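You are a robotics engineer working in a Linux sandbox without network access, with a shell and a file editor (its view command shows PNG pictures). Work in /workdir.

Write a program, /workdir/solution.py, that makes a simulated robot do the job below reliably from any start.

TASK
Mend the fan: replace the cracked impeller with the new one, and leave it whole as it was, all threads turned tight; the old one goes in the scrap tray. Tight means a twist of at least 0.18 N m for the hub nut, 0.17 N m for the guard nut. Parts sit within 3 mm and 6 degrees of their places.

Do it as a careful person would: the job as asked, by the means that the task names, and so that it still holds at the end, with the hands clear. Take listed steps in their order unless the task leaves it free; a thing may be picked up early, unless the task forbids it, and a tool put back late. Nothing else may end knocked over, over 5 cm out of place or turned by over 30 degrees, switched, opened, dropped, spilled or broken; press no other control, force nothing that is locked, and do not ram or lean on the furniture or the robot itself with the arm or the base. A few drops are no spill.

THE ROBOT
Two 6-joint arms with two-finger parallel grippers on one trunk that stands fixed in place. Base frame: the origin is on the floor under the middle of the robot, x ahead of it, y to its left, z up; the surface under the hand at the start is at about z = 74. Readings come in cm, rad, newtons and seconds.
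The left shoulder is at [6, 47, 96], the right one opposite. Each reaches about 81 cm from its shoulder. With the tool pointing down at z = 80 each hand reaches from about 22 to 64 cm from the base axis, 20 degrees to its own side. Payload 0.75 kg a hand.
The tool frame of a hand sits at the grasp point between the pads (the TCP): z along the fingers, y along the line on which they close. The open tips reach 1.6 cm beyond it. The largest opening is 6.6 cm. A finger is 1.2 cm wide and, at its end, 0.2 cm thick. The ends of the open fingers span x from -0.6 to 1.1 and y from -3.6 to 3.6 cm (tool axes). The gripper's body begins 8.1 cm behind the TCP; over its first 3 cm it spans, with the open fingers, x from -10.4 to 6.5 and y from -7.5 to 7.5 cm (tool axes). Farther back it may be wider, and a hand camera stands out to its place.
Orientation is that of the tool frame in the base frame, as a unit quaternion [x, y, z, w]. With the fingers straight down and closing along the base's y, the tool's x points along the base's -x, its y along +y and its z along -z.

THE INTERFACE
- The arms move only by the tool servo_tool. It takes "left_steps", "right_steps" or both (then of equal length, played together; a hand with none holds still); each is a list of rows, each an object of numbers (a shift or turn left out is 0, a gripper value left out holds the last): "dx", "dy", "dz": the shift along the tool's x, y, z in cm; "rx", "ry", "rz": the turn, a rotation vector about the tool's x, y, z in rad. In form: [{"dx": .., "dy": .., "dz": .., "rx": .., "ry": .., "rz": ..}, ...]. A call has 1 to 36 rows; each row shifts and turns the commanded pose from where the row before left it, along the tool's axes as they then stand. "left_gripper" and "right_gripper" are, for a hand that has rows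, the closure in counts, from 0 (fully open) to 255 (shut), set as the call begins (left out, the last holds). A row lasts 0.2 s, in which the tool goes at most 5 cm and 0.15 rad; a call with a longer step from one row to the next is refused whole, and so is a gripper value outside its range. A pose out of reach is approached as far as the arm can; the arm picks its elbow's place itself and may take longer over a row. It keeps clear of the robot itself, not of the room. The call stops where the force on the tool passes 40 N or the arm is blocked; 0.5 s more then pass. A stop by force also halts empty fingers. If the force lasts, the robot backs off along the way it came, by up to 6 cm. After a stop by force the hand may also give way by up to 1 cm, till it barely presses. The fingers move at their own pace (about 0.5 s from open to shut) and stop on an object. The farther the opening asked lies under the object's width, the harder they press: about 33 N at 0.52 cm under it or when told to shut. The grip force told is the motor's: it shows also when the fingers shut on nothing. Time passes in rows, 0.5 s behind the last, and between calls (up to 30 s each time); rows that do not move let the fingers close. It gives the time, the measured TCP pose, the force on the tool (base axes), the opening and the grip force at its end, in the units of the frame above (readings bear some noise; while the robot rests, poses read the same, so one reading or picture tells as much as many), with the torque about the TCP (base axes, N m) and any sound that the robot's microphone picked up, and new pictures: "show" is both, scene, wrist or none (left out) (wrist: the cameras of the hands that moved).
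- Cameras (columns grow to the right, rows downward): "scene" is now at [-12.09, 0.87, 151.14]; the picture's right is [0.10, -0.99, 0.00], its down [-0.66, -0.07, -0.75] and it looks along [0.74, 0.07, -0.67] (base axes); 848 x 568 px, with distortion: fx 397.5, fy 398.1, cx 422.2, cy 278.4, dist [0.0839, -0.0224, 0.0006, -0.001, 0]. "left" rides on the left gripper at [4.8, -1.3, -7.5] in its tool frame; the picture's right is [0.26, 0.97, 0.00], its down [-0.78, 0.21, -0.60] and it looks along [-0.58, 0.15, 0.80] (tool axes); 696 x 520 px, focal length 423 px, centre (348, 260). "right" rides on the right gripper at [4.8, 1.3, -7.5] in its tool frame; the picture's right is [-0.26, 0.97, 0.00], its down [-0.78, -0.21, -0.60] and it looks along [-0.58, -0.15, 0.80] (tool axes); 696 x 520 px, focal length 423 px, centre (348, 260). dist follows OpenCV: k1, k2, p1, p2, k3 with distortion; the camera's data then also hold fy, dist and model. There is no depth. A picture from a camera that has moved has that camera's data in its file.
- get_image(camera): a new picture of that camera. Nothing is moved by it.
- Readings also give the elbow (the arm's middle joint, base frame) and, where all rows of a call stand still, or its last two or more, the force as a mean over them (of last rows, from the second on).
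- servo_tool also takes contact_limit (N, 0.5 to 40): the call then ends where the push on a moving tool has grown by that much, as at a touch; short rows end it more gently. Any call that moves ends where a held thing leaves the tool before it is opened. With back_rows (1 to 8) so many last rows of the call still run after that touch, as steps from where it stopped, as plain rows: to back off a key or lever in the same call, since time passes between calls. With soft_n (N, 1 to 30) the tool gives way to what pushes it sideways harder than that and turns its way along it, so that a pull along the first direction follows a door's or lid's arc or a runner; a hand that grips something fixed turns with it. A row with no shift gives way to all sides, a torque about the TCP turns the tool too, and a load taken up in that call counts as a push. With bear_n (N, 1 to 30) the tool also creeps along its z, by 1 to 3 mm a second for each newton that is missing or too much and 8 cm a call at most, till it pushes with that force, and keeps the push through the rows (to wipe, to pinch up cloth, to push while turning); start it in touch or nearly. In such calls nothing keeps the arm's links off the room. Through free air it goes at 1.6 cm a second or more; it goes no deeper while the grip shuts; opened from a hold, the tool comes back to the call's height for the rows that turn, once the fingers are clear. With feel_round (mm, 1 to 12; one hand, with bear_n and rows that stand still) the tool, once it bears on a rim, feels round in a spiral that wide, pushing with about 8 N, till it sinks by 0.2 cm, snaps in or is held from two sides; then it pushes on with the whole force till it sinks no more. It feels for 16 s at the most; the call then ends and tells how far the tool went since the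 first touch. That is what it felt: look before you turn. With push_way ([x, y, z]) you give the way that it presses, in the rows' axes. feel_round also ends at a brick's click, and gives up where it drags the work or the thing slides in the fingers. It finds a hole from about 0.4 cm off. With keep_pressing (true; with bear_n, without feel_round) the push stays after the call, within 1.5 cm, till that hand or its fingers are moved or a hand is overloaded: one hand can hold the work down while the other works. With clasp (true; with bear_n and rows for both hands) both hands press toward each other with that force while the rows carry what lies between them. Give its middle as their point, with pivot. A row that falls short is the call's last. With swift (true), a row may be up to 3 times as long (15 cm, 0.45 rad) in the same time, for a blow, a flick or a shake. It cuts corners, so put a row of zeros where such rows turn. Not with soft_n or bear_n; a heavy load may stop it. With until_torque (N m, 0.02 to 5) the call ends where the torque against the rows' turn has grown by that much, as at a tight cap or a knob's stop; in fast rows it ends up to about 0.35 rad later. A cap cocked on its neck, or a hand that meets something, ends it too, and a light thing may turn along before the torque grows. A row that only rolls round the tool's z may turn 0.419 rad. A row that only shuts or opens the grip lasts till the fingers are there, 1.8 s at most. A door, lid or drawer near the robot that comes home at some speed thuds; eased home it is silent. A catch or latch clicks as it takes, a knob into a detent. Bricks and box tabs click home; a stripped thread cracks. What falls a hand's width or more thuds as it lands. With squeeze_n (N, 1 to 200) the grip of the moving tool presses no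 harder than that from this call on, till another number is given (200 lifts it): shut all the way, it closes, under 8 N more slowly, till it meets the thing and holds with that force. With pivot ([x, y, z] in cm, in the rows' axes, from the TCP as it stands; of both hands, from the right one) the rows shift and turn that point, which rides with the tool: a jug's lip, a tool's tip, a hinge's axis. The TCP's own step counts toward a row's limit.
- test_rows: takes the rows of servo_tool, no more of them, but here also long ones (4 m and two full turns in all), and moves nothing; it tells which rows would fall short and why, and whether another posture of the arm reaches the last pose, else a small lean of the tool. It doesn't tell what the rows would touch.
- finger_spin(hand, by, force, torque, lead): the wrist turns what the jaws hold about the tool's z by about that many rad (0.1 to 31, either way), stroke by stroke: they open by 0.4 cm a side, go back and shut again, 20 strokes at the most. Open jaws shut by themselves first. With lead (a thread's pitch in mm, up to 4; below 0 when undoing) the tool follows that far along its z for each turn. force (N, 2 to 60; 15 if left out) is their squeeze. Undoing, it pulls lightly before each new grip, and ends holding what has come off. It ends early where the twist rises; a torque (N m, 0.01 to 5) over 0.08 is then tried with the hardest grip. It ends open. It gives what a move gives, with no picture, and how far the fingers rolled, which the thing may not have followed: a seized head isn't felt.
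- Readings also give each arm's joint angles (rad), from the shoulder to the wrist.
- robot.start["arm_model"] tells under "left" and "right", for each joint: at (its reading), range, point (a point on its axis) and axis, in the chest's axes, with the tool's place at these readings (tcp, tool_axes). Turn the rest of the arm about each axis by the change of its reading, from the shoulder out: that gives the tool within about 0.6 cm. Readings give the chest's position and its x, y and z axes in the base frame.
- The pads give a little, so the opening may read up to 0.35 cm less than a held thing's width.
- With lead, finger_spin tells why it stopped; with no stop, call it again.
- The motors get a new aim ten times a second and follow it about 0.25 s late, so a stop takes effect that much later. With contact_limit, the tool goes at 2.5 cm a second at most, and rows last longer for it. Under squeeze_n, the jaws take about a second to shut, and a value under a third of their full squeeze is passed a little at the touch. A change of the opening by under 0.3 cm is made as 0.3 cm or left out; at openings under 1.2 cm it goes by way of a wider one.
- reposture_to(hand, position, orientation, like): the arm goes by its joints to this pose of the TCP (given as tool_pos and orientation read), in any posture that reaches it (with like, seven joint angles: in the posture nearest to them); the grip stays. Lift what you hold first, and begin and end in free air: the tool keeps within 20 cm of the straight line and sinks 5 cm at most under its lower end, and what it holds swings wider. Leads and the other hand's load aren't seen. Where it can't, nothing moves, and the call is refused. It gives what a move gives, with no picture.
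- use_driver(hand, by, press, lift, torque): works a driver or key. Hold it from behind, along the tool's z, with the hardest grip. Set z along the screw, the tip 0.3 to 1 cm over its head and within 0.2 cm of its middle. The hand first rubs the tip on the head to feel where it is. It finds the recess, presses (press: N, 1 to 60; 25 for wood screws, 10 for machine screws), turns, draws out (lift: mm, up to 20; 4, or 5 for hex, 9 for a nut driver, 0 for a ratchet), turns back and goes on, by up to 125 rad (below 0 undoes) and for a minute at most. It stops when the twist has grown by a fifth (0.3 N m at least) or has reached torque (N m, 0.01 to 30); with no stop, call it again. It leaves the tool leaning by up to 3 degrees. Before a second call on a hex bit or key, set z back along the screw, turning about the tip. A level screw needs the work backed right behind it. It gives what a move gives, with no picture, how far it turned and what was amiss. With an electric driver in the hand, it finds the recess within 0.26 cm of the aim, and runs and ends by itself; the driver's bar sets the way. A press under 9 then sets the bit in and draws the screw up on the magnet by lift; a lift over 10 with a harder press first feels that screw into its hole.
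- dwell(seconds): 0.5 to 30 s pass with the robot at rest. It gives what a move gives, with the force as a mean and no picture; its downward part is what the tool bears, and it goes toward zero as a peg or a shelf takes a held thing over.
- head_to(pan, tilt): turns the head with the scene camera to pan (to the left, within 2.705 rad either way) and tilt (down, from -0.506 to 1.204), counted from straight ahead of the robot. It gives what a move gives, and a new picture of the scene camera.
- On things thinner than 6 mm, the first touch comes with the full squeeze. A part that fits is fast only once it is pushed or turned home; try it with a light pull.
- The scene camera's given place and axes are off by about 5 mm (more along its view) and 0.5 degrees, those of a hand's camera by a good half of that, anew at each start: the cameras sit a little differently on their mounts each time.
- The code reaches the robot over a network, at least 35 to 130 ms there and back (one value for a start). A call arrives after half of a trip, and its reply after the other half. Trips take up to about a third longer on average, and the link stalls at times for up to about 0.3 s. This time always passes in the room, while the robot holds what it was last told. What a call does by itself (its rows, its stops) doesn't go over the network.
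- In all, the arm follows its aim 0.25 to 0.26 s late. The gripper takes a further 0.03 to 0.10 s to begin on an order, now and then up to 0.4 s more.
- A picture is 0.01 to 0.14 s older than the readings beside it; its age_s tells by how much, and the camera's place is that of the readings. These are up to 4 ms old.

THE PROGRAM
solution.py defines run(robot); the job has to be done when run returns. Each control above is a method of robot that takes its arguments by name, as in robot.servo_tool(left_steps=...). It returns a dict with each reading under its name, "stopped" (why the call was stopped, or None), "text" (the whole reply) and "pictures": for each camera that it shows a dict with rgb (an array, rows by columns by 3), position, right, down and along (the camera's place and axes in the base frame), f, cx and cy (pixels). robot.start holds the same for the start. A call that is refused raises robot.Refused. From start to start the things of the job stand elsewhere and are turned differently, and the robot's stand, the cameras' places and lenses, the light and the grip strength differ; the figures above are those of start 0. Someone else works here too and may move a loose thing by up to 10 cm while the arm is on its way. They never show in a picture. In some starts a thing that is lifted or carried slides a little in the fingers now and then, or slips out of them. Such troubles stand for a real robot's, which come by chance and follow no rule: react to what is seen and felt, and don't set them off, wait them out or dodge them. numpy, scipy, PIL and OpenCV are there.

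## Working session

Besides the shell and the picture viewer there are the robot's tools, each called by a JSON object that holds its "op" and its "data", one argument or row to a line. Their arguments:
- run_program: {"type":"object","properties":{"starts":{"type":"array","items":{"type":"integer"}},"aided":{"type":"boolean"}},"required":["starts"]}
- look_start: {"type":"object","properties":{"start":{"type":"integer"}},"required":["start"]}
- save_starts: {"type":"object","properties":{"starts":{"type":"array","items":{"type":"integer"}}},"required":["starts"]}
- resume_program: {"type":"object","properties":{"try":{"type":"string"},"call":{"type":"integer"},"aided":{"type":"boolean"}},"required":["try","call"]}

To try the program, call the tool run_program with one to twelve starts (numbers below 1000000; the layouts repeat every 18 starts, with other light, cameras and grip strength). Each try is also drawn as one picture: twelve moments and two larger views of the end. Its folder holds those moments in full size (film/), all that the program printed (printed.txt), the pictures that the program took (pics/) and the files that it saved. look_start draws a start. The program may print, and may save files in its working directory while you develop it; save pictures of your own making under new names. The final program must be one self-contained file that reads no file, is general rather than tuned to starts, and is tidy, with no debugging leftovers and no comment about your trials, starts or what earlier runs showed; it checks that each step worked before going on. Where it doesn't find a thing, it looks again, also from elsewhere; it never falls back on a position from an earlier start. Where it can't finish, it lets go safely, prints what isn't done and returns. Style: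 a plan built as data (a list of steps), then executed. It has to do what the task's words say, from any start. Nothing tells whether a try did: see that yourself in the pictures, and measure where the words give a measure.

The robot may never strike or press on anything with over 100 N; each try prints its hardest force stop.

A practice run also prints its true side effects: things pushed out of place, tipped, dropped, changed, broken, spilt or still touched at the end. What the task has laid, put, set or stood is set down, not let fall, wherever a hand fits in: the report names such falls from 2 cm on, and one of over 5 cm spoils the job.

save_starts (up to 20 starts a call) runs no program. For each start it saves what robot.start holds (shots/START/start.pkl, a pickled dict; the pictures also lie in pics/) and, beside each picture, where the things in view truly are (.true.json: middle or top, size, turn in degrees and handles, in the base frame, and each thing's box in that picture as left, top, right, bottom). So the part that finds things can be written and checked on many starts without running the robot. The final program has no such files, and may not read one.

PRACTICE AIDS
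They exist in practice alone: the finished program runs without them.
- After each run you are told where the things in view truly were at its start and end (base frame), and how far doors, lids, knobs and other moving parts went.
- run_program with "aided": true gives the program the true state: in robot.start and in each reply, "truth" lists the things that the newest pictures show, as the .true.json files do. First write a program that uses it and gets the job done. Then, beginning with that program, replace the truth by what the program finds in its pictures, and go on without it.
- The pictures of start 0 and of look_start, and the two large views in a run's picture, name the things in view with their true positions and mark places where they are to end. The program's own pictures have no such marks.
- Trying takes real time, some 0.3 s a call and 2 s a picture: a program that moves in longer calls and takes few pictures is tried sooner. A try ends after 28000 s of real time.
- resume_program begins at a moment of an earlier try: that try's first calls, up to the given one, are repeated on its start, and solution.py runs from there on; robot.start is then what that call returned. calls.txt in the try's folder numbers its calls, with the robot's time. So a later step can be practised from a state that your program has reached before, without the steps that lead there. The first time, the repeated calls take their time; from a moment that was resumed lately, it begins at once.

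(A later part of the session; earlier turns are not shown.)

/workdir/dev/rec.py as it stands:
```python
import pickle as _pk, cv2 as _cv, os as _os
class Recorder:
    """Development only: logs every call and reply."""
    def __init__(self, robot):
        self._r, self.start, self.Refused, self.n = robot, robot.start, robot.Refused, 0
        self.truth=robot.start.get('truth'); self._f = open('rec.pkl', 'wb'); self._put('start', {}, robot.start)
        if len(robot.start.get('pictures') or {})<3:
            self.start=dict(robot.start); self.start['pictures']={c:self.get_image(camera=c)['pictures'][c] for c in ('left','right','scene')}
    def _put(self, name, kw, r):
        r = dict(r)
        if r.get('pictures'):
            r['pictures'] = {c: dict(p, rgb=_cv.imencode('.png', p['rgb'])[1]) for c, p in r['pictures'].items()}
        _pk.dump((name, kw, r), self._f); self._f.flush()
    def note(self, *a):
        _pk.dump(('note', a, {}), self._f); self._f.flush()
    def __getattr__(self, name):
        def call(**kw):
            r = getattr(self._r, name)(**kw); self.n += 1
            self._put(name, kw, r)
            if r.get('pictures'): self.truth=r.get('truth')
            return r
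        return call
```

{"op": "run_program", "data": {
  "starts": [38,41,45,47,51,55,57,62,66,68,71,118]
}}

```text
start 38: the program ran to its end; ended at 2106 s after 1473 calls; force stops 0; side effects: none; picture: runs/061_start38/film.png
truly, at the start (base frame, cm): fan frame middle [43.2, 6.6, 79.7], turned -107.0 degrees; new impeller middle [53.1, 45.7, 76.0], turned 138.0 degrees; fan guard middle [44.2, 6.3, 86.3], turned -107.0 degrees; hub nut middle [43.2, 6.6, 85.0], turned -107.0 degrees; guard nut middle [52.7, 3.7, 85.7], turned -107.0 degrees; guard nut middle [41.0, 16.3, 85.7], turned -107.0 degrees; guard nut middle [36.0, -0.1, 85.7], turned -107.0 degrees; cracked impeller middle [43.2, 6.6, 81.8], turned -107.0 degrees; fan scrap top [36.4, -22.1, 74.4], turned -86.0 degrees; scrap tray middle [36.4, -22.1, 75.7], turned -86.0 degrees; leaflet middle [75.6, 4.5, 87.3], turned -107.0 degrees
truly, at the end (base frame, cm): fan frame middle [43.1, 7.8, 79.7], turned -99.0 degrees; new impeller middle [43.1, 7.8, 81.8], turned -143.0 degrees; fan guard middle [44.2, 7.7, 86.3], turned -99.0 degrees; hub nut middle [43.1, 7.8, 85.0], turned -9.0 degrees; guard nut middle [52.9, 6.3, 85.7], turned 0.0 degrees; guard nut middle [39.5, 17.1, 85.7], turned -14.0 degrees; guard nut middle [36.9, 0.1, 85.7], turned -31.0 degrees; cracked impeller middle [36.7, -21.8, 76.4], turned -116.0 degrees; fan scrap top [36.4, -22.1, 74.4], turned -86.0 degrees; scrap tray middle [36.4, -22.1, 75.7], turned -86.0 degrees
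trouble: the fan doesn't show where it should be
hub nut tight: 0.37 N m
trouble: the thread of the guard nut hasn't taken
trouble: the guard nut doesn't find its place
guard nuts tight: 0.45 N m at 13 degrees past the seat, 0.46 N m at 12 degrees past the seat, 0.38 N m at 14 degrees past the seat
done: the fan is mended

start 41: the program ran to its end; ended at 2023 s after 1330 calls; force stops 0; side effects: none; picture: runs/061_start41/film.png
truly, at the start (base frame, cm): fan frame middle [45.9, 16.4, 79.7], turned -116.0 degrees; new impeller middle [47.8, 45.2, 76.0], turned -92.0 degrees; fan guard middle [46.9, 15.9, 86.3], turned -116.0 degrees; hub nut middle [45.9, 16.4, 85.0], turned -116.0 degrees; guard nut middle [54.8, 12.0, 85.7], turned -116.0 degrees; guard nut middle [45.3, 26.3, 85.7], turned -116.0 degrees; guard nut middle [37.7, 10.9, 85.7], turned -116.0 degrees; cracked impeller middle [45.9, 16.4, 81.8], turned -116.0 degrees; fan scrap top [40.0, -12.1, 74.4], turned -97.0 degrees; scrap tray middle [40.0, -12.1, 75.7], turned -97.0 degrees
truly, at the end (base frame, cm): fan frame middle [45.9, 16.5, 79.7], turned -115.0 degrees; new impeller middle [45.9, 16.5, 81.8], turned -115.0 degrees; fan guard middle [46.9, 16.1, 86.3], turned -115.0 degrees; hub nut middle [45.9, 16.5, 85.0], turned -20.0 degrees; guard nut middle [54.9, 12.4, 85.7], turned -14.0 degrees; guard nut middle [45.0, 26.4, 85.7], turned -29.0 degrees; guard nut middle [37.9, 10.8, 85.7], turned -44.0 degrees; cracked impeller middle [39.9, -11.4, 76.4], turned -106.0 degrees; fan scrap top [40.0, -12.1, 74.4], turned -97.0 degrees; scrap tray middle [40.0, -12.1, 75.7], turned -97.0 degrees
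hub nut tight: 0.38 N m
guard nuts tight: 0.48 N m at 10 degrees past the seat, 0.53 N m at 14 degrees past the seat, 0.32 N m at 14 degrees past the seat
done: the fan is mended

start 45: the program ran to its end; ended at 1326 s after 862 calls; force stops 6, the hardest at 52 N; side effects: none; picture: runs/061_start45/film.png
truly, at the start (base frame, cm): fan frame middle [39.2, 12.1, 79.7], turned -62.0 degrees; new impeller middle [36.5, 38.3, 76.0], turned 103.0 degrees; fan guard middle [40.2, 12.6, 86.3], turned -62.0 degrees; hub nut middle [39.2, 12.1, 85.0], turned -62.0 degrees; guard nut middle [48.0, 16.8, 85.7], turned -62.0 degrees; guard nut middle [30.8, 17.3, 85.7], turned -62.0 degrees; guard nut middle [38.9, 2.2, 85.7], turned -62.0 degrees; cracked impeller middle [39.2, 12.1, 81.8], turned -62.0 degrees; fan scrap top [42.1, -22.1, 74.4], turned -121.0 degrees; scrap tray middle [42.1, -22.1, 75.7], turned -121.0 degrees; leaflet middle [68.0, 16.1, 87.3], turned -91.0 degrees
truly, at the end (base frame, cm): fan frame middle [33.8, 10.1, 79.7], turned -59.0 degrees; new impeller middle [33.8, 10.1, 81.8], turned -140.0 degrees; fan guard middle [54.2, 50.4, 76.1], turned -11.0 degrees; hub nut middle [52.0, 31.6, 75.5], turned -24.0 degrees; guard nut middle [50.7, 24.6, 75.1], turned 41.0 degrees; guard nut middle [47.2, 30.5, 75.1], turned 78.0 degrees; guard nut middle [37.7, 50.6, 75.1], turned 108.0 degrees; cracked impeller middle [42.0, -22.2, 76.4], turned 0.0 degrees; fan scrap top [42.1, -22.1, 74.4], turned -121.0 degrees; scrap tray middle [42.1, -22.1, 75.7], turned -121.0 degrees
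trouble: the new impeller doesn't show where it should be
trouble: the hub nut doesn't show where it should be
trouble: the hub nut slipped out of the fingers
trouble: the left arm was stopped: stopped in row 31 (left hand): the force on the tool passed its limit at 43 N (the readings are from after the stop); the commanded pose is now the measured one
trouble: the left arm was stopped: stopped in row 31 (left hand): the force on the tool passed its limit at 42 N (the readings are from after the stop); the commanded pose is now the measured one
trouble: the left arm was stopped: stopped in row 31 (left hand): the force on the tool passed its limit at 42 N (the readings are from after the stop); the commanded pose is now the measured one
trouble: the left arm was stopped: stopped in row 31 (left hand): the force on the tool passed its limit at 46 N (the readings are from after the stop); the commanded pose is now the measured one
trouble: the left arm was stopped: stopped in row 31 (left hand): the force on the tool passed its limit at 52 N (the readings are from after the stop); the commanded pose is now the measured one
trouble: the left arm was stopped: stopped in row 31 (left hand): the force on the tool passed its limit at 48 N (the readings are from after the stop); the commanded pose is now the measured one
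not done: screw on the hub nut; tighten the hub nut; fit the guard; screw on guard nut 1; screw on guard nut 2; screw on guard nut 3; tighten the guard nuts; put the fan back in its place; take the hands clear

start 47: the program ran to its end; ended at 1942 s after 1348 calls; force stops 0; side effects: none; picture: runs/061_start47/film.png
truly, at the start (base frame, cm): fan frame middle [38.8, 5.1, 79.7], turned -152.0 degrees; new impeller middle [34.6, 42.7, 76.0], turned -58.0 degrees; fan guard middle [39.3, 4.1, 86.3], turned -152.0 degrees; hub nut middle [38.8, 5.1, 85.0], turned -152.0 degrees; guard nut middle [43.5, -3.6, 85.7], turned -152.0 degrees; guard nut middle [44.0, 13.5, 85.7], turned -152.0 degrees; guard nut middle [28.9, 5.3, 85.7], turned -152.0 degrees; cracked impeller middle [38.8, 5.1, 81.8], turned -152.0 degrees; fan scrap top [39.6, -25.7, 74.4], turned -117.0 degrees; scrap tray middle [39.6, -25.7, 75.7], turned -117.0 degrees; leaflet middle [72.0, -5.3, 87.3], turned -96.0 degrees
truly, at the end (base frame, cm): fan frame middle [38.0, 5.0, 79.7], turned -160.0 degrees; new impeller middle [38.0, 5.0, 81.8], turned -45.0 degrees; fan guard middle [38.4, 4.0, 86.3], turned -160.0 degrees; hub nut middle [38.0, 5.0, 85.0], turned -76.0 degrees; guard nut middle [41.4, -4.2, 85.7], turned -59.0 degrees; guard nut middle [44.3, 12.7, 85.7], turned -74.0 degrees; guard nut middle [28.2, 6.7, 85.7], turned -90.0 degrees; cracked impeller middle [39.9, -25.8, 76.4], turned -107.0 degrees; fan scrap top [39.6, -25.7, 74.4], turned -117.0 degrees; scrap tray middle [39.6, -25.7, 75.7], turned -117.0 degrees
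trouble: the fan doesn't show where it should be
trouble: the hub nut doesn't show where it should be
hub nut tight: 0.40 N m
guard nuts tight: 0.49 N m at 12 degrees past the seat, 0.40 N m at 14 degrees past the seat, 0.45 N m at 14 degrees past the seat
done: the fan is mended

start 51: the program ran to its end; ended at 2168 s after 1416 calls; force stops 0; side effects: none; picture: runs/061_start51/film.png
truly, at the start (base frame, cm): fan frame middle [35.5, -0.5, 79.7], turned -89.0 degrees; new impeller middle [37.8, 28.5, 76.0], turned -177.0 degrees; fan guard middle [36.5, -0.5, 86.3], turned -89.0 degrees; hub nut middle [35.5, -0.5, 85.0], turned -89.0 degrees; guard nut middle [45.4, -0.3, 85.7], turned -89.0 degrees; guard nut middle [30.3, 7.9, 85.7], turned -89.0 degrees; guard nut middle [30.7, -9.2, 85.7], turned -89.0 degrees; cracked impeller middle [35.5, -0.5, 81.8], turned -89.0 degrees; fan scrap top [36.9, -30.0, 74.4], turned -86.0 degrees; scrap tray middle [36.9, -30.0, 75.7], turned -86.0 degrees; leaflet middle [72.0, 7.4, 87.3], turned -88.0 degrees
truly, at the end (base frame, cm): fan frame middle [35.8, -0.2, 79.7], turned -87.0 degrees; new impeller middle [35.8, -0.2, 81.8], turned -159.0 degrees; fan guard middle [36.9, -0.1, 86.3], turned -87.0 degrees; hub nut middle [35.8, -0.2, 85.0], turned 7.0 degrees; guard nut middle [45.7, 0.4, 85.7], turned 11.0 degrees; guard nut middle [30.4, 8.1, 85.7], turned -2.0 degrees; guard nut middle [31.4, -9.0, 85.7], turned -19.0 degrees; cracked impeller middle [37.3, -30.4, 76.4], turned -26.0 degrees; fan scrap top [36.9, -30.0, 74.4], turned -86.0 degrees; scrap tray middle [36.9, -30.0, 75.7], turned -86.0 degrees
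hub nut tight: 0.37 N m
trouble: a guard nut jammed
guard nuts tight: 0.39 N m at 14 degrees past the seat, 0.39 N m at 14 degrees past the seat, 0.41 N m at 14 degrees past the seat
done: the fan is mended

start 55: the program ran to its end; ended at 1953 s after 1332 calls; force stops 0; side effects: none; picture: runs/061_start55/film.png
truly, at the start (base frame, cm): fan frame middle [41.7, 22.0, 79.7], turned -72.0 degrees; new impeller middle [52.4, 58.6, 76.0], turned 141.0 degrees; fan guard middle [42.7, 22.3, 86.3], turned -72.0 degrees; hub nut middle [41.7, 22.0, 85.0], turned -72.0 degrees; guard nut middle [51.1, 25.1, 85.7], turned -72.0 degrees; guard nut middle [34.3, 28.5, 85.7], turned -72.0 degrees; guard nut middle [39.7, 12.3, 85.7], turned -72.0 degrees; cracked impeller middle [41.7, 22.0, 81.8], turned -72.0 degrees; fan scrap top [37.0, -15.7, 74.4], turned -89.0 degrees; scrap tray middle [37.0, -15.7, 75.7], turned -89.0 degrees
truly, at the end (base frame, cm): fan frame middle [41.8, 22.1, 79.7], turned -75.0 degrees; new impeller middle [41.7, 22.1, 81.8], turned 73.0 degrees; fan guard middle [42.8, 22.4, 86.3], turned -75.0 degrees; hub nut middle [41.8, 22.1, 85.0], turned 21.0 degrees; guard nut middle [51.4, 24.6, 85.7], turned 22.0 degrees; guard nut middle [34.8, 29.1, 85.7], turned 8.0 degrees; guard nut middle [39.2, 12.5, 85.7], turned -8.0 degrees; cracked impeller middle [37.0, -15.5, 76.4], turned -89.0 degrees; fan scrap top [37.0, -15.7, 74.4], turned -89.0 degrees; scrap tray middle [37.0, -15.7, 75.7], turned -89.0 degrees
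trouble: the new impeller slipped out of the fingers
hub nut tight: 0.35 N m
trouble: the guard doesn't show where it should be
guard nuts tight: 0.53 N m at 15 degrees past the seat, 0.52 N m at 14 degrees past the seat, 0.41 N m at 15 degrees past the seat
done: the fan is mended

start 57: the program ran to its end; ended at 2021 s after 1355 calls; force stops 0; side effects: none; picture: runs/061_start57/film.png
truly, at the start (base frame, cm): fan frame middle [40.3, 10.6, 79.7], turned -91.0 degrees; new impeller middle [42.1, 39.6, 76.0], turned -129.0 degrees; fan guard middle [41.4, 10.6, 86.3], turned -91.0 degrees; hub nut middle [40.3, 10.6, 85.0], turned -91.0 degrees; guard nut middle [50.2, 10.5, 85.7], turned -91.0 degrees; guard nut middle [35.5, 19.3, 85.7], turned -91.0 degrees; guard nut middle [35.2, 2.1, 85.7], turned -91.0 degrees; cracked impeller middle [40.3, 10.6, 81.8], turned -91.0 degrees; fan scrap top [38.5, -18.6, 74.4], turned -73.0 degrees; scrap tray middle [38.5, -18.6, 75.7], turned -73.0 degrees; leaflet middle [68.0, 14.0, 87.3], turned -94.0 degrees
truly, at the end (base frame, cm): fan frame middle [40.0, 11.0, 79.7], turned -86.0 degrees; new impeller middle [40.0, 11.0, 81.8], turned -8.0 degrees; fan guard middle [41.1, 11.1, 86.3], turned -86.0 degrees; hub nut middle [40.0, 11.0, 85.0], turned 11.0 degrees; guard nut middle [49.9, 11.6, 85.7], turned -33.0 degrees; guard nut middle [34.5, 19.2, 85.7], turned -3.0 degrees; guard nut middle [35.6, 2.1, 85.7], turned -19.0 degrees; cracked impeller middle [38.5, -18.9, 76.4], turned -83.0 degrees; fan scrap top [38.5, -18.6, 74.4], turned -73.0 degrees; scrap tray middle [38.5, -18.6, 75.7], turned -73.0 degrees
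hub nut tight: 0.39 N m
guard nuts tight: 0.47 N m at 13 degrees past the seat, 0.38 N m at 14 degrees past the seat, 0.46 N m at 14 degrees past the seat
done: the fan is mended

start 62: the program ran to its end; ended at 1799 s after 1300 calls; force stops 0; side effects: none; picture: runs/061_start62/film.png
truly, at the start (base frame, cm): fan frame middle [43.3, 16.9, 79.7], turned -136.0 degrees; new impeller middle [48.2, 54.4, 76.0], turned 114.0 degrees; fan guard middle [44.0, 16.1, 86.3], turned -136.0 degrees; hub nut middle [43.3, 16.9, 85.0], turned -136.0 degrees; guard nut middle [50.2, 9.8, 85.7], turned -136.0 degrees; guard nut middle [46.0, 26.4, 85.7], turned -136.0 degrees; guard nut middle [33.7, 14.4, 85.7], turned -136.0 degrees; cracked impeller middle [43.3, 16.9, 81.8], turned -136.0 degrees; fan scrap top [37.3, -16.5, 74.4], turned -103.0 degrees; scrap tray middle [37.3, -16.5, 75.7], turned -103.0 degrees; leaflet middle [71.2, 18.3, 87.3], turned -91.0 degrees
truly, at the end (base frame, cm): fan frame middle [42.5, 16.7, 79.7], turned -129.0 degrees; new impeller middle [42.4, 16.7, 81.8], turned 77.0 degrees; fan guard middle [43.3, 16.1, 86.3], turned -129.0 degrees; hub nut middle [42.5, 16.7, 85.0], turned -35.0 degrees; guard nut middle [50.2, 10.5, 85.7], turned -31.0 degrees; guard nut middle [44.0, 26.5, 85.7], turned -45.0 degrees; guard nut middle [33.3, 13.1, 85.7], turned -60.0 degrees; cracked impeller middle [37.3, -16.0, 76.4], turned -113.0 degrees; fan scrap top [37.3, -16.5, 74.4], turned -103.0 degrees; scrap tray middle [37.3, -16.5, 75.7], turned -103.0 degrees
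hub nut tight: 0.42 N m
guard nuts tight: 0.42 N m at 14 degrees past the seat, 0.42 N m at 14 degrees past the seat, 0.34 N m at 13 degrees past the seat
done: the fan is mended

start 66: the program ran to its end; ended at 3187 s after 2312 calls; force stops 0; side effects: none; picture: runs/061_start66/film.png
truly, at the start (base frame, cm): fan frame middle [37.2, 10.9, 79.7], turned -111.0 degrees; new impeller middle [34.3, 43.9, 76.0], turned -84.0 degrees; fan guard middle [38.2, 10.6, 86.3], turned -111.0 degrees; hub nut middle [37.2, 10.9, 85.0], turned -111.0 degrees; guard nut middle [46.4, 7.4, 85.7], turned -111.0 degrees; guard nut middle [35.6, 20.7, 85.7], turned -111.0 degrees; guard nut middle [29.5, 4.7, 85.7], turned -111.0 degrees; cracked impeller middle [37.2, 10.9, 81.8], turned -111.0 degrees; fan scrap top [43.5, -17.1, 74.4], turned -87.0 degrees; scrap tray middle [43.5, -17.1, 75.7], turned -87.0 degrees; leaflet middle [65.5, 24.4, 87.3], turned -84.0 degrees
truly, at the end (base frame, cm): fan frame middle [36.4, 10.3, 79.7], turned -116.0 degrees; new impeller middle [36.3, 10.3, 81.8], turned 144.0 degrees; fan guard middle [37.3, 9.9, 86.3], turned -116.0 degrees; hub nut middle [36.4, 10.3, 85.0], turned -20.0 degrees; guard nut middle [45.3, 6.1, 85.7], turned 29.0 degrees; guard nut middle [35.6, 20.2, 85.7], turned -32.0 degrees; guard nut middle [28.2, 4.7, 85.7], turned -2.0 degrees; cracked impeller middle [43.4, -16.5, 76.4], turned -107.0 degrees; fan scrap top [43.5, -17.1, 74.4], turned -87.0 degrees; scrap tray middle [43.5, -17.1, 75.7], turned -87.0 degrees
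hub nut tight: 0.38 N m
trouble: a guard nut jammed
trouble: a guard nut jammed
guard nuts tight: 0.46 N m at 13 degrees past the seat, 0.45 N m at 13 degrees past the seat, 0.42 N m at 12 degrees past the seat
done: the fan is mended

start 68: the program ran to its end; ended at 2056 s after 1425 calls; force stops 0; side effects: none; picture: runs/061_start68/film.png
truly, at the start (base frame, cm): fan frame middle [41.7, 9.4, 79.7], turned -87.0 degrees; new impeller middle [39.5, 38.4, 76.0], turned -8.0 degrees; fan guard middle [42.7, 9.5, 86.3], turned -87.0 degrees; hub nut middle [41.7, 9.4, 85.0], turned -87.0 degrees; guard nut middle [51.6, 10.0, 85.7], turned -87.0 degrees; guard nut middle [36.3, 17.7, 85.7], turned -87.0 degrees; guard nut middle [37.2, 0.6, 85.7], turned -87.0 degrees; cracked impeller middle [41.7, 9.4, 81.8], turned -87.0 degrees; fan scrap top [41.8, -25.2, 74.4], turned -64.0 degrees; scrap tray middle [41.8, -25.2, 75.7], turned -64.0 degrees
truly, at the end (base frame, cm): fan frame middle [41.9, 9.1, 79.7], turned -86.0 degrees; new impeller middle [42.0, 9.0, 81.8], turned 76.0 degrees; fan guard middle [43.0, 9.1, 86.3], turned -86.0 degrees; hub nut middle [41.9, 9.1, 85.0], turned 14.0 degrees; guard nut middle [51.8, 9.8, 85.7], turned 10.0 degrees; guard nut middle [36.4, 17.2, 85.7], turned -3.0 degrees; guard nut middle [37.6, 0.1, 85.7], turned -17.0 degrees; cracked impeller middle [42.2, -24.9, 76.4], turned -84.0 degrees; fan scrap top [41.8, -25.2, 74.4], turned -64.0 degrees; scrap tray middle [41.8, -25.2, 75.7], turned -64.0 degrees
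hub nut tight: 0.36 N m
trouble: a guard nut jammed
guard nuts tight: 0.33 N m at 15 degrees past the seat, 0.36 N m at 14 degrees past the seat, 0.29 N m at 15 degrees past the seat
done: the fan is mended

start 71: the program ran to its end; ended at 2959 s after 2088 calls; force stops 0; side effects: none; picture: runs/061_start71/film.png
truly, at the start (base frame, cm): fan frame middle [46.9, 13.2, 79.7], turned -120.0 degrees; new impeller middle [48.3, 45.9, 76.0], turned 137.0 degrees; fan guard middle [47.9, 12.7, 86.3], turned -120.0 degrees; hub nut middle [46.9, 13.2, 85.0], turned -120.0 degrees; guard nut middle [55.5, 8.3, 85.7], turned -120.0 degrees; guard nut middle [46.9, 23.1, 85.7], turned -120.0 degrees; guard nut middle [38.4, 8.2, 85.7], turned -120.0 degrees; cracked impeller middle [47.0, 13.2, 81.8], turned -120.0 degrees; fan scrap top [42.2, -16.0, 74.4], turned -110.0 degrees; scrap tray middle [42.2, -16.0, 75.7], turned -110.0 degrees
truly, at the end (base frame, cm): fan frame middle [36.3, 13.7, 79.7], turned -124.0 degrees; new impeller middle [36.3, 13.7, 81.8], turned 102.0 degrees; fan guard middle [37.2, 13.1, 86.3], turned -124.0 degrees; hub nut middle [36.3, 13.7, 85.0], turned -57.0 degrees; guard nut middle [44.5, 8.2, 85.8], turned -93.0 degrees; guard nut middle [37.0, 23.6, 85.8], turned -111.0 degrees; guard nut middle [27.4, 9.4, 85.8], turned -142.0 degrees; cracked impeller middle [42.8, -16.1, 76.4], turned -50.0 degrees; fan scrap top [42.2, -16.0, 74.4], turned -110.0 degrees; scrap tray middle [42.2, -16.0, 75.7], turned -110.0 degrees
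hub nut tight: 0.40 N m
trouble: the thread of the guard nut hasn't taken
trouble: a guard nut jammed
trouble: the fan doesn't show where it should be
trouble: the fan doesn't show where it should be
trouble: the fan doesn't show where it should be
trouble: the fan doesn't show where it should be
trouble: the fan doesn't show where it should be
trouble: the fan doesn't show where it should be
trouble: the fan doesn't show where it should be
not done: tighten the guard nuts; put the fan back in its place; take the hands clear

start 118: the program ran to its end; ended at 1177 s after 827 calls; force stops 0; side effects: none; picture: runs/061_start118/film.png
truly, at the start (base frame, cm): fan frame middle [44.7, 23.4, 79.7], turned -74.0 degrees; new impeller middle [67.6, 50.6, 76.0], turned -39.0 degrees; fan guard middle [45.7, 23.7, 86.3], turned -74.0 degrees; hub nut middle [44.7, 23.4, 85.0], turned -74.0 degrees; guard nut middle [54.2, 26.1, 85.7], turned -74.0 degrees; guard nut middle [37.6, 30.2, 85.7], turned -74.0 degrees; guard nut middle [42.3, 13.8, 85.7], turned -74.0 degrees; cracked impeller middle [44.7, 23.4, 81.8], turned -74.0 degrees; fan scrap top [43.4, -19.8, 74.4], turned -112.0 degrees; scrap tray middle [43.4, -19.8, 75.7], turned -112.0 degrees
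truly, at the end (base frame, cm): fan frame middle [34.4, 8.0, 79.7], turned -75.0 degrees; new impeller middle [34.4, 8.0, 81.8], turned 27.0 degrees; fan guard middle [35.3, 8.2, 86.3], turned -75.0 degrees; hub nut middle [34.4, 8.0, 85.0], turned 19.0 degrees; guard nut middle [69.0, 22.7, 75.6], turned 126.0 degrees; guard nut middle [54.3, 31.1, 75.1], turned 80.0 degrees; guard nut middle [53.8, 37.9, 75.1], turned 80.0 degrees; cracked impeller middle [43.3, -19.8, 76.4], turned -102.0 degrees; fan scrap top [43.4, -19.8, 74.4], turned -112.0 degrees; scrap tray middle [43.4, -19.8, 75.7], turned -112.0 degrees
hub nut tight: 0.38 N m
trouble: the guard nut slipped out of the fingers
trouble: the guard nut lies where it can't be got at
trouble: the guard nut lies where it can't be got at
trouble: the guard nut doesn't show where it should be
trouble: the guard nut lies where it can't be got at
trouble: the guard nut lies where it can't be got at
trouble: the guard nut doesn't show where it should be
trouble: the guard nut lies where it can't be got at
not done: screw on guard nut 1; screw on guard nut 2; screw on guard nut 3; tighten the guard nuts; put the fan back in its place; take the hands clear
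```

```bash
cd /workdir && cp -r src src_061
ls runs/061_start71; ls runs/061_start71/pics | wc -l; ls runs/061_start71/pics | tail -4; tail -4 runs/061_start71/calls.txt | cut -c1-400; cat runs/061_start71/pics/$(ls runs/061_start71/pics | grep json | tail -1) | head -c 600
```

```text
calls.txt
film
film.png
pics
printed.txt
solution.py
814
988_left.json
988_left.png
991_left.json
991_left.png
2085 2950.1 s servo_tool
2086 2955.3 s servo_tool
2087 2955.3 s get_image
2088 2959.1 s servo_tool
{"position": [37.97, 19.27, 96.12], "right": [-0.8926, -0.4428, -0.0845], "down": [-0.4033, 0.7006, 0.5886], "along": [-0.2014, 0.5595, -0.804], "f": 423.2, "cx": 348.0, "cy": 260.0, "age_s": 0.133}
```

View /workdir/runs/061_start71/film.png

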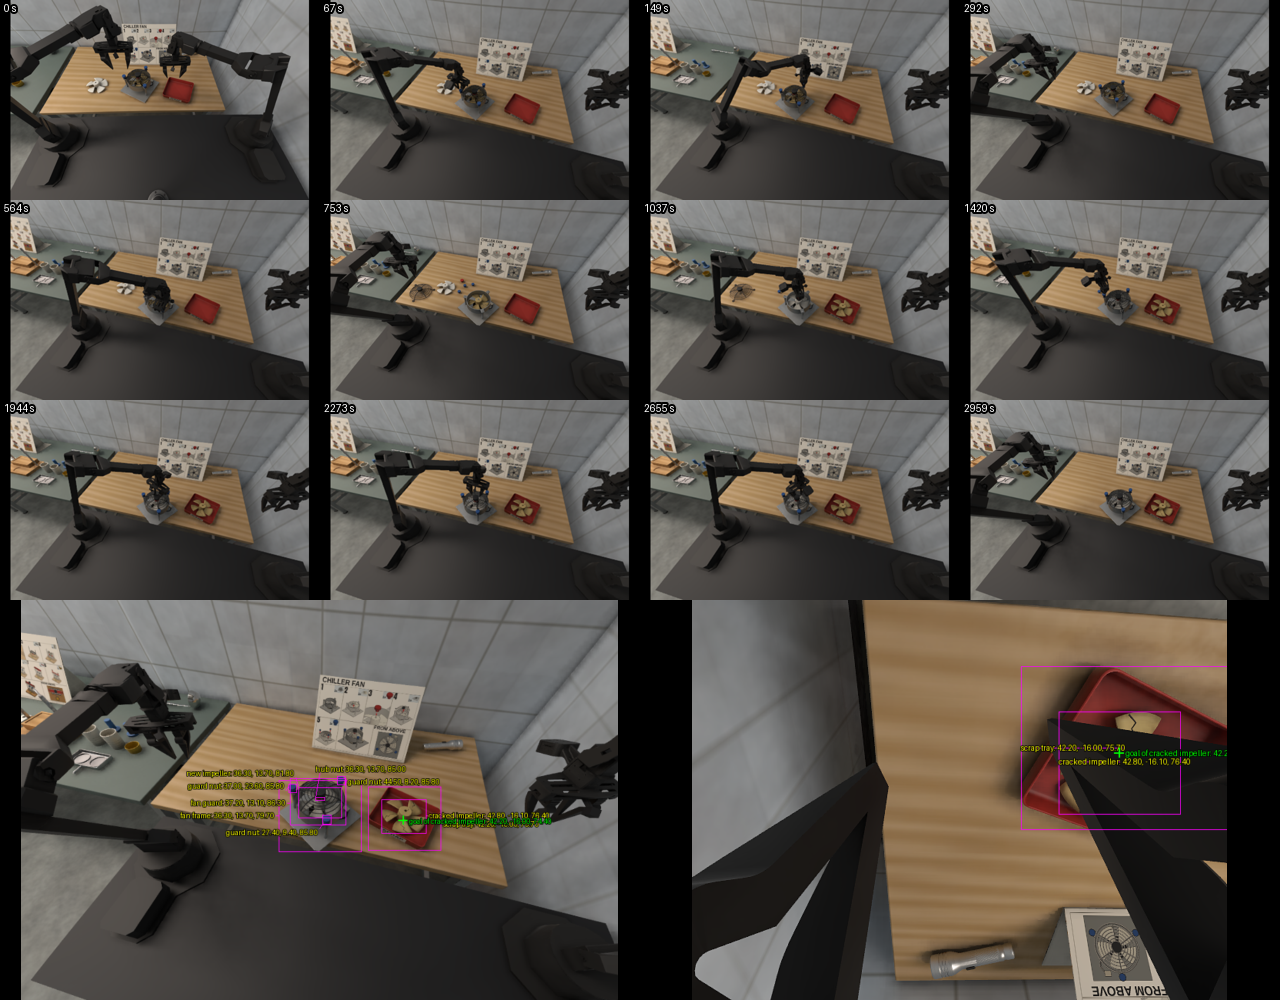

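```bash
cd /workdir && ls && wc -l src/* solution.py && ls runs 2>/dev/null | tail -5; cat mk2.sh
```

```text
dev
mk.sh
mk2.sh
pics
runs
shots
solution.py
src
src_053
src_056
src_058
src_059
src_061
src_old
start0
v
    73 src/p1_geometry.py
   276 src/p2_vision.py
   189 src/p3_shapes.py
   281 src/p4_hand.py
   129 src/p5_survey.py
   460 src/p6_bench.py
   621 src/p7_job.py
  2041 solution.py
  4070 total
061_start57
061_start62
061_start66
061_start68
061_start71
#!/bin/bash
# mk2.sh [-r RUN/state.pkl] [-s STOP] [extra.py] : development build;  mk2.sh final : the real file
cd /workdir
real() { first=1; for f in src/p[1-9]*.py; do [ $first = 1 ] || printf '\n\n'; first=0; cat $f; done; }
if [ "$1" = final ]; then real > solution.py; else
R=None; S=None
while getopts r:s: o; do case $o in r) R="'$OPTARG'";; s) S=$OPTARG;; esac; done; shift $((OPTIND-1))
{ cat dev/rec.py; real; echo "RESUME, STOP = $R, $S"; cat dev/wrap.py "$@"; } > solution.py; fi
python3 -c "import solution"
```

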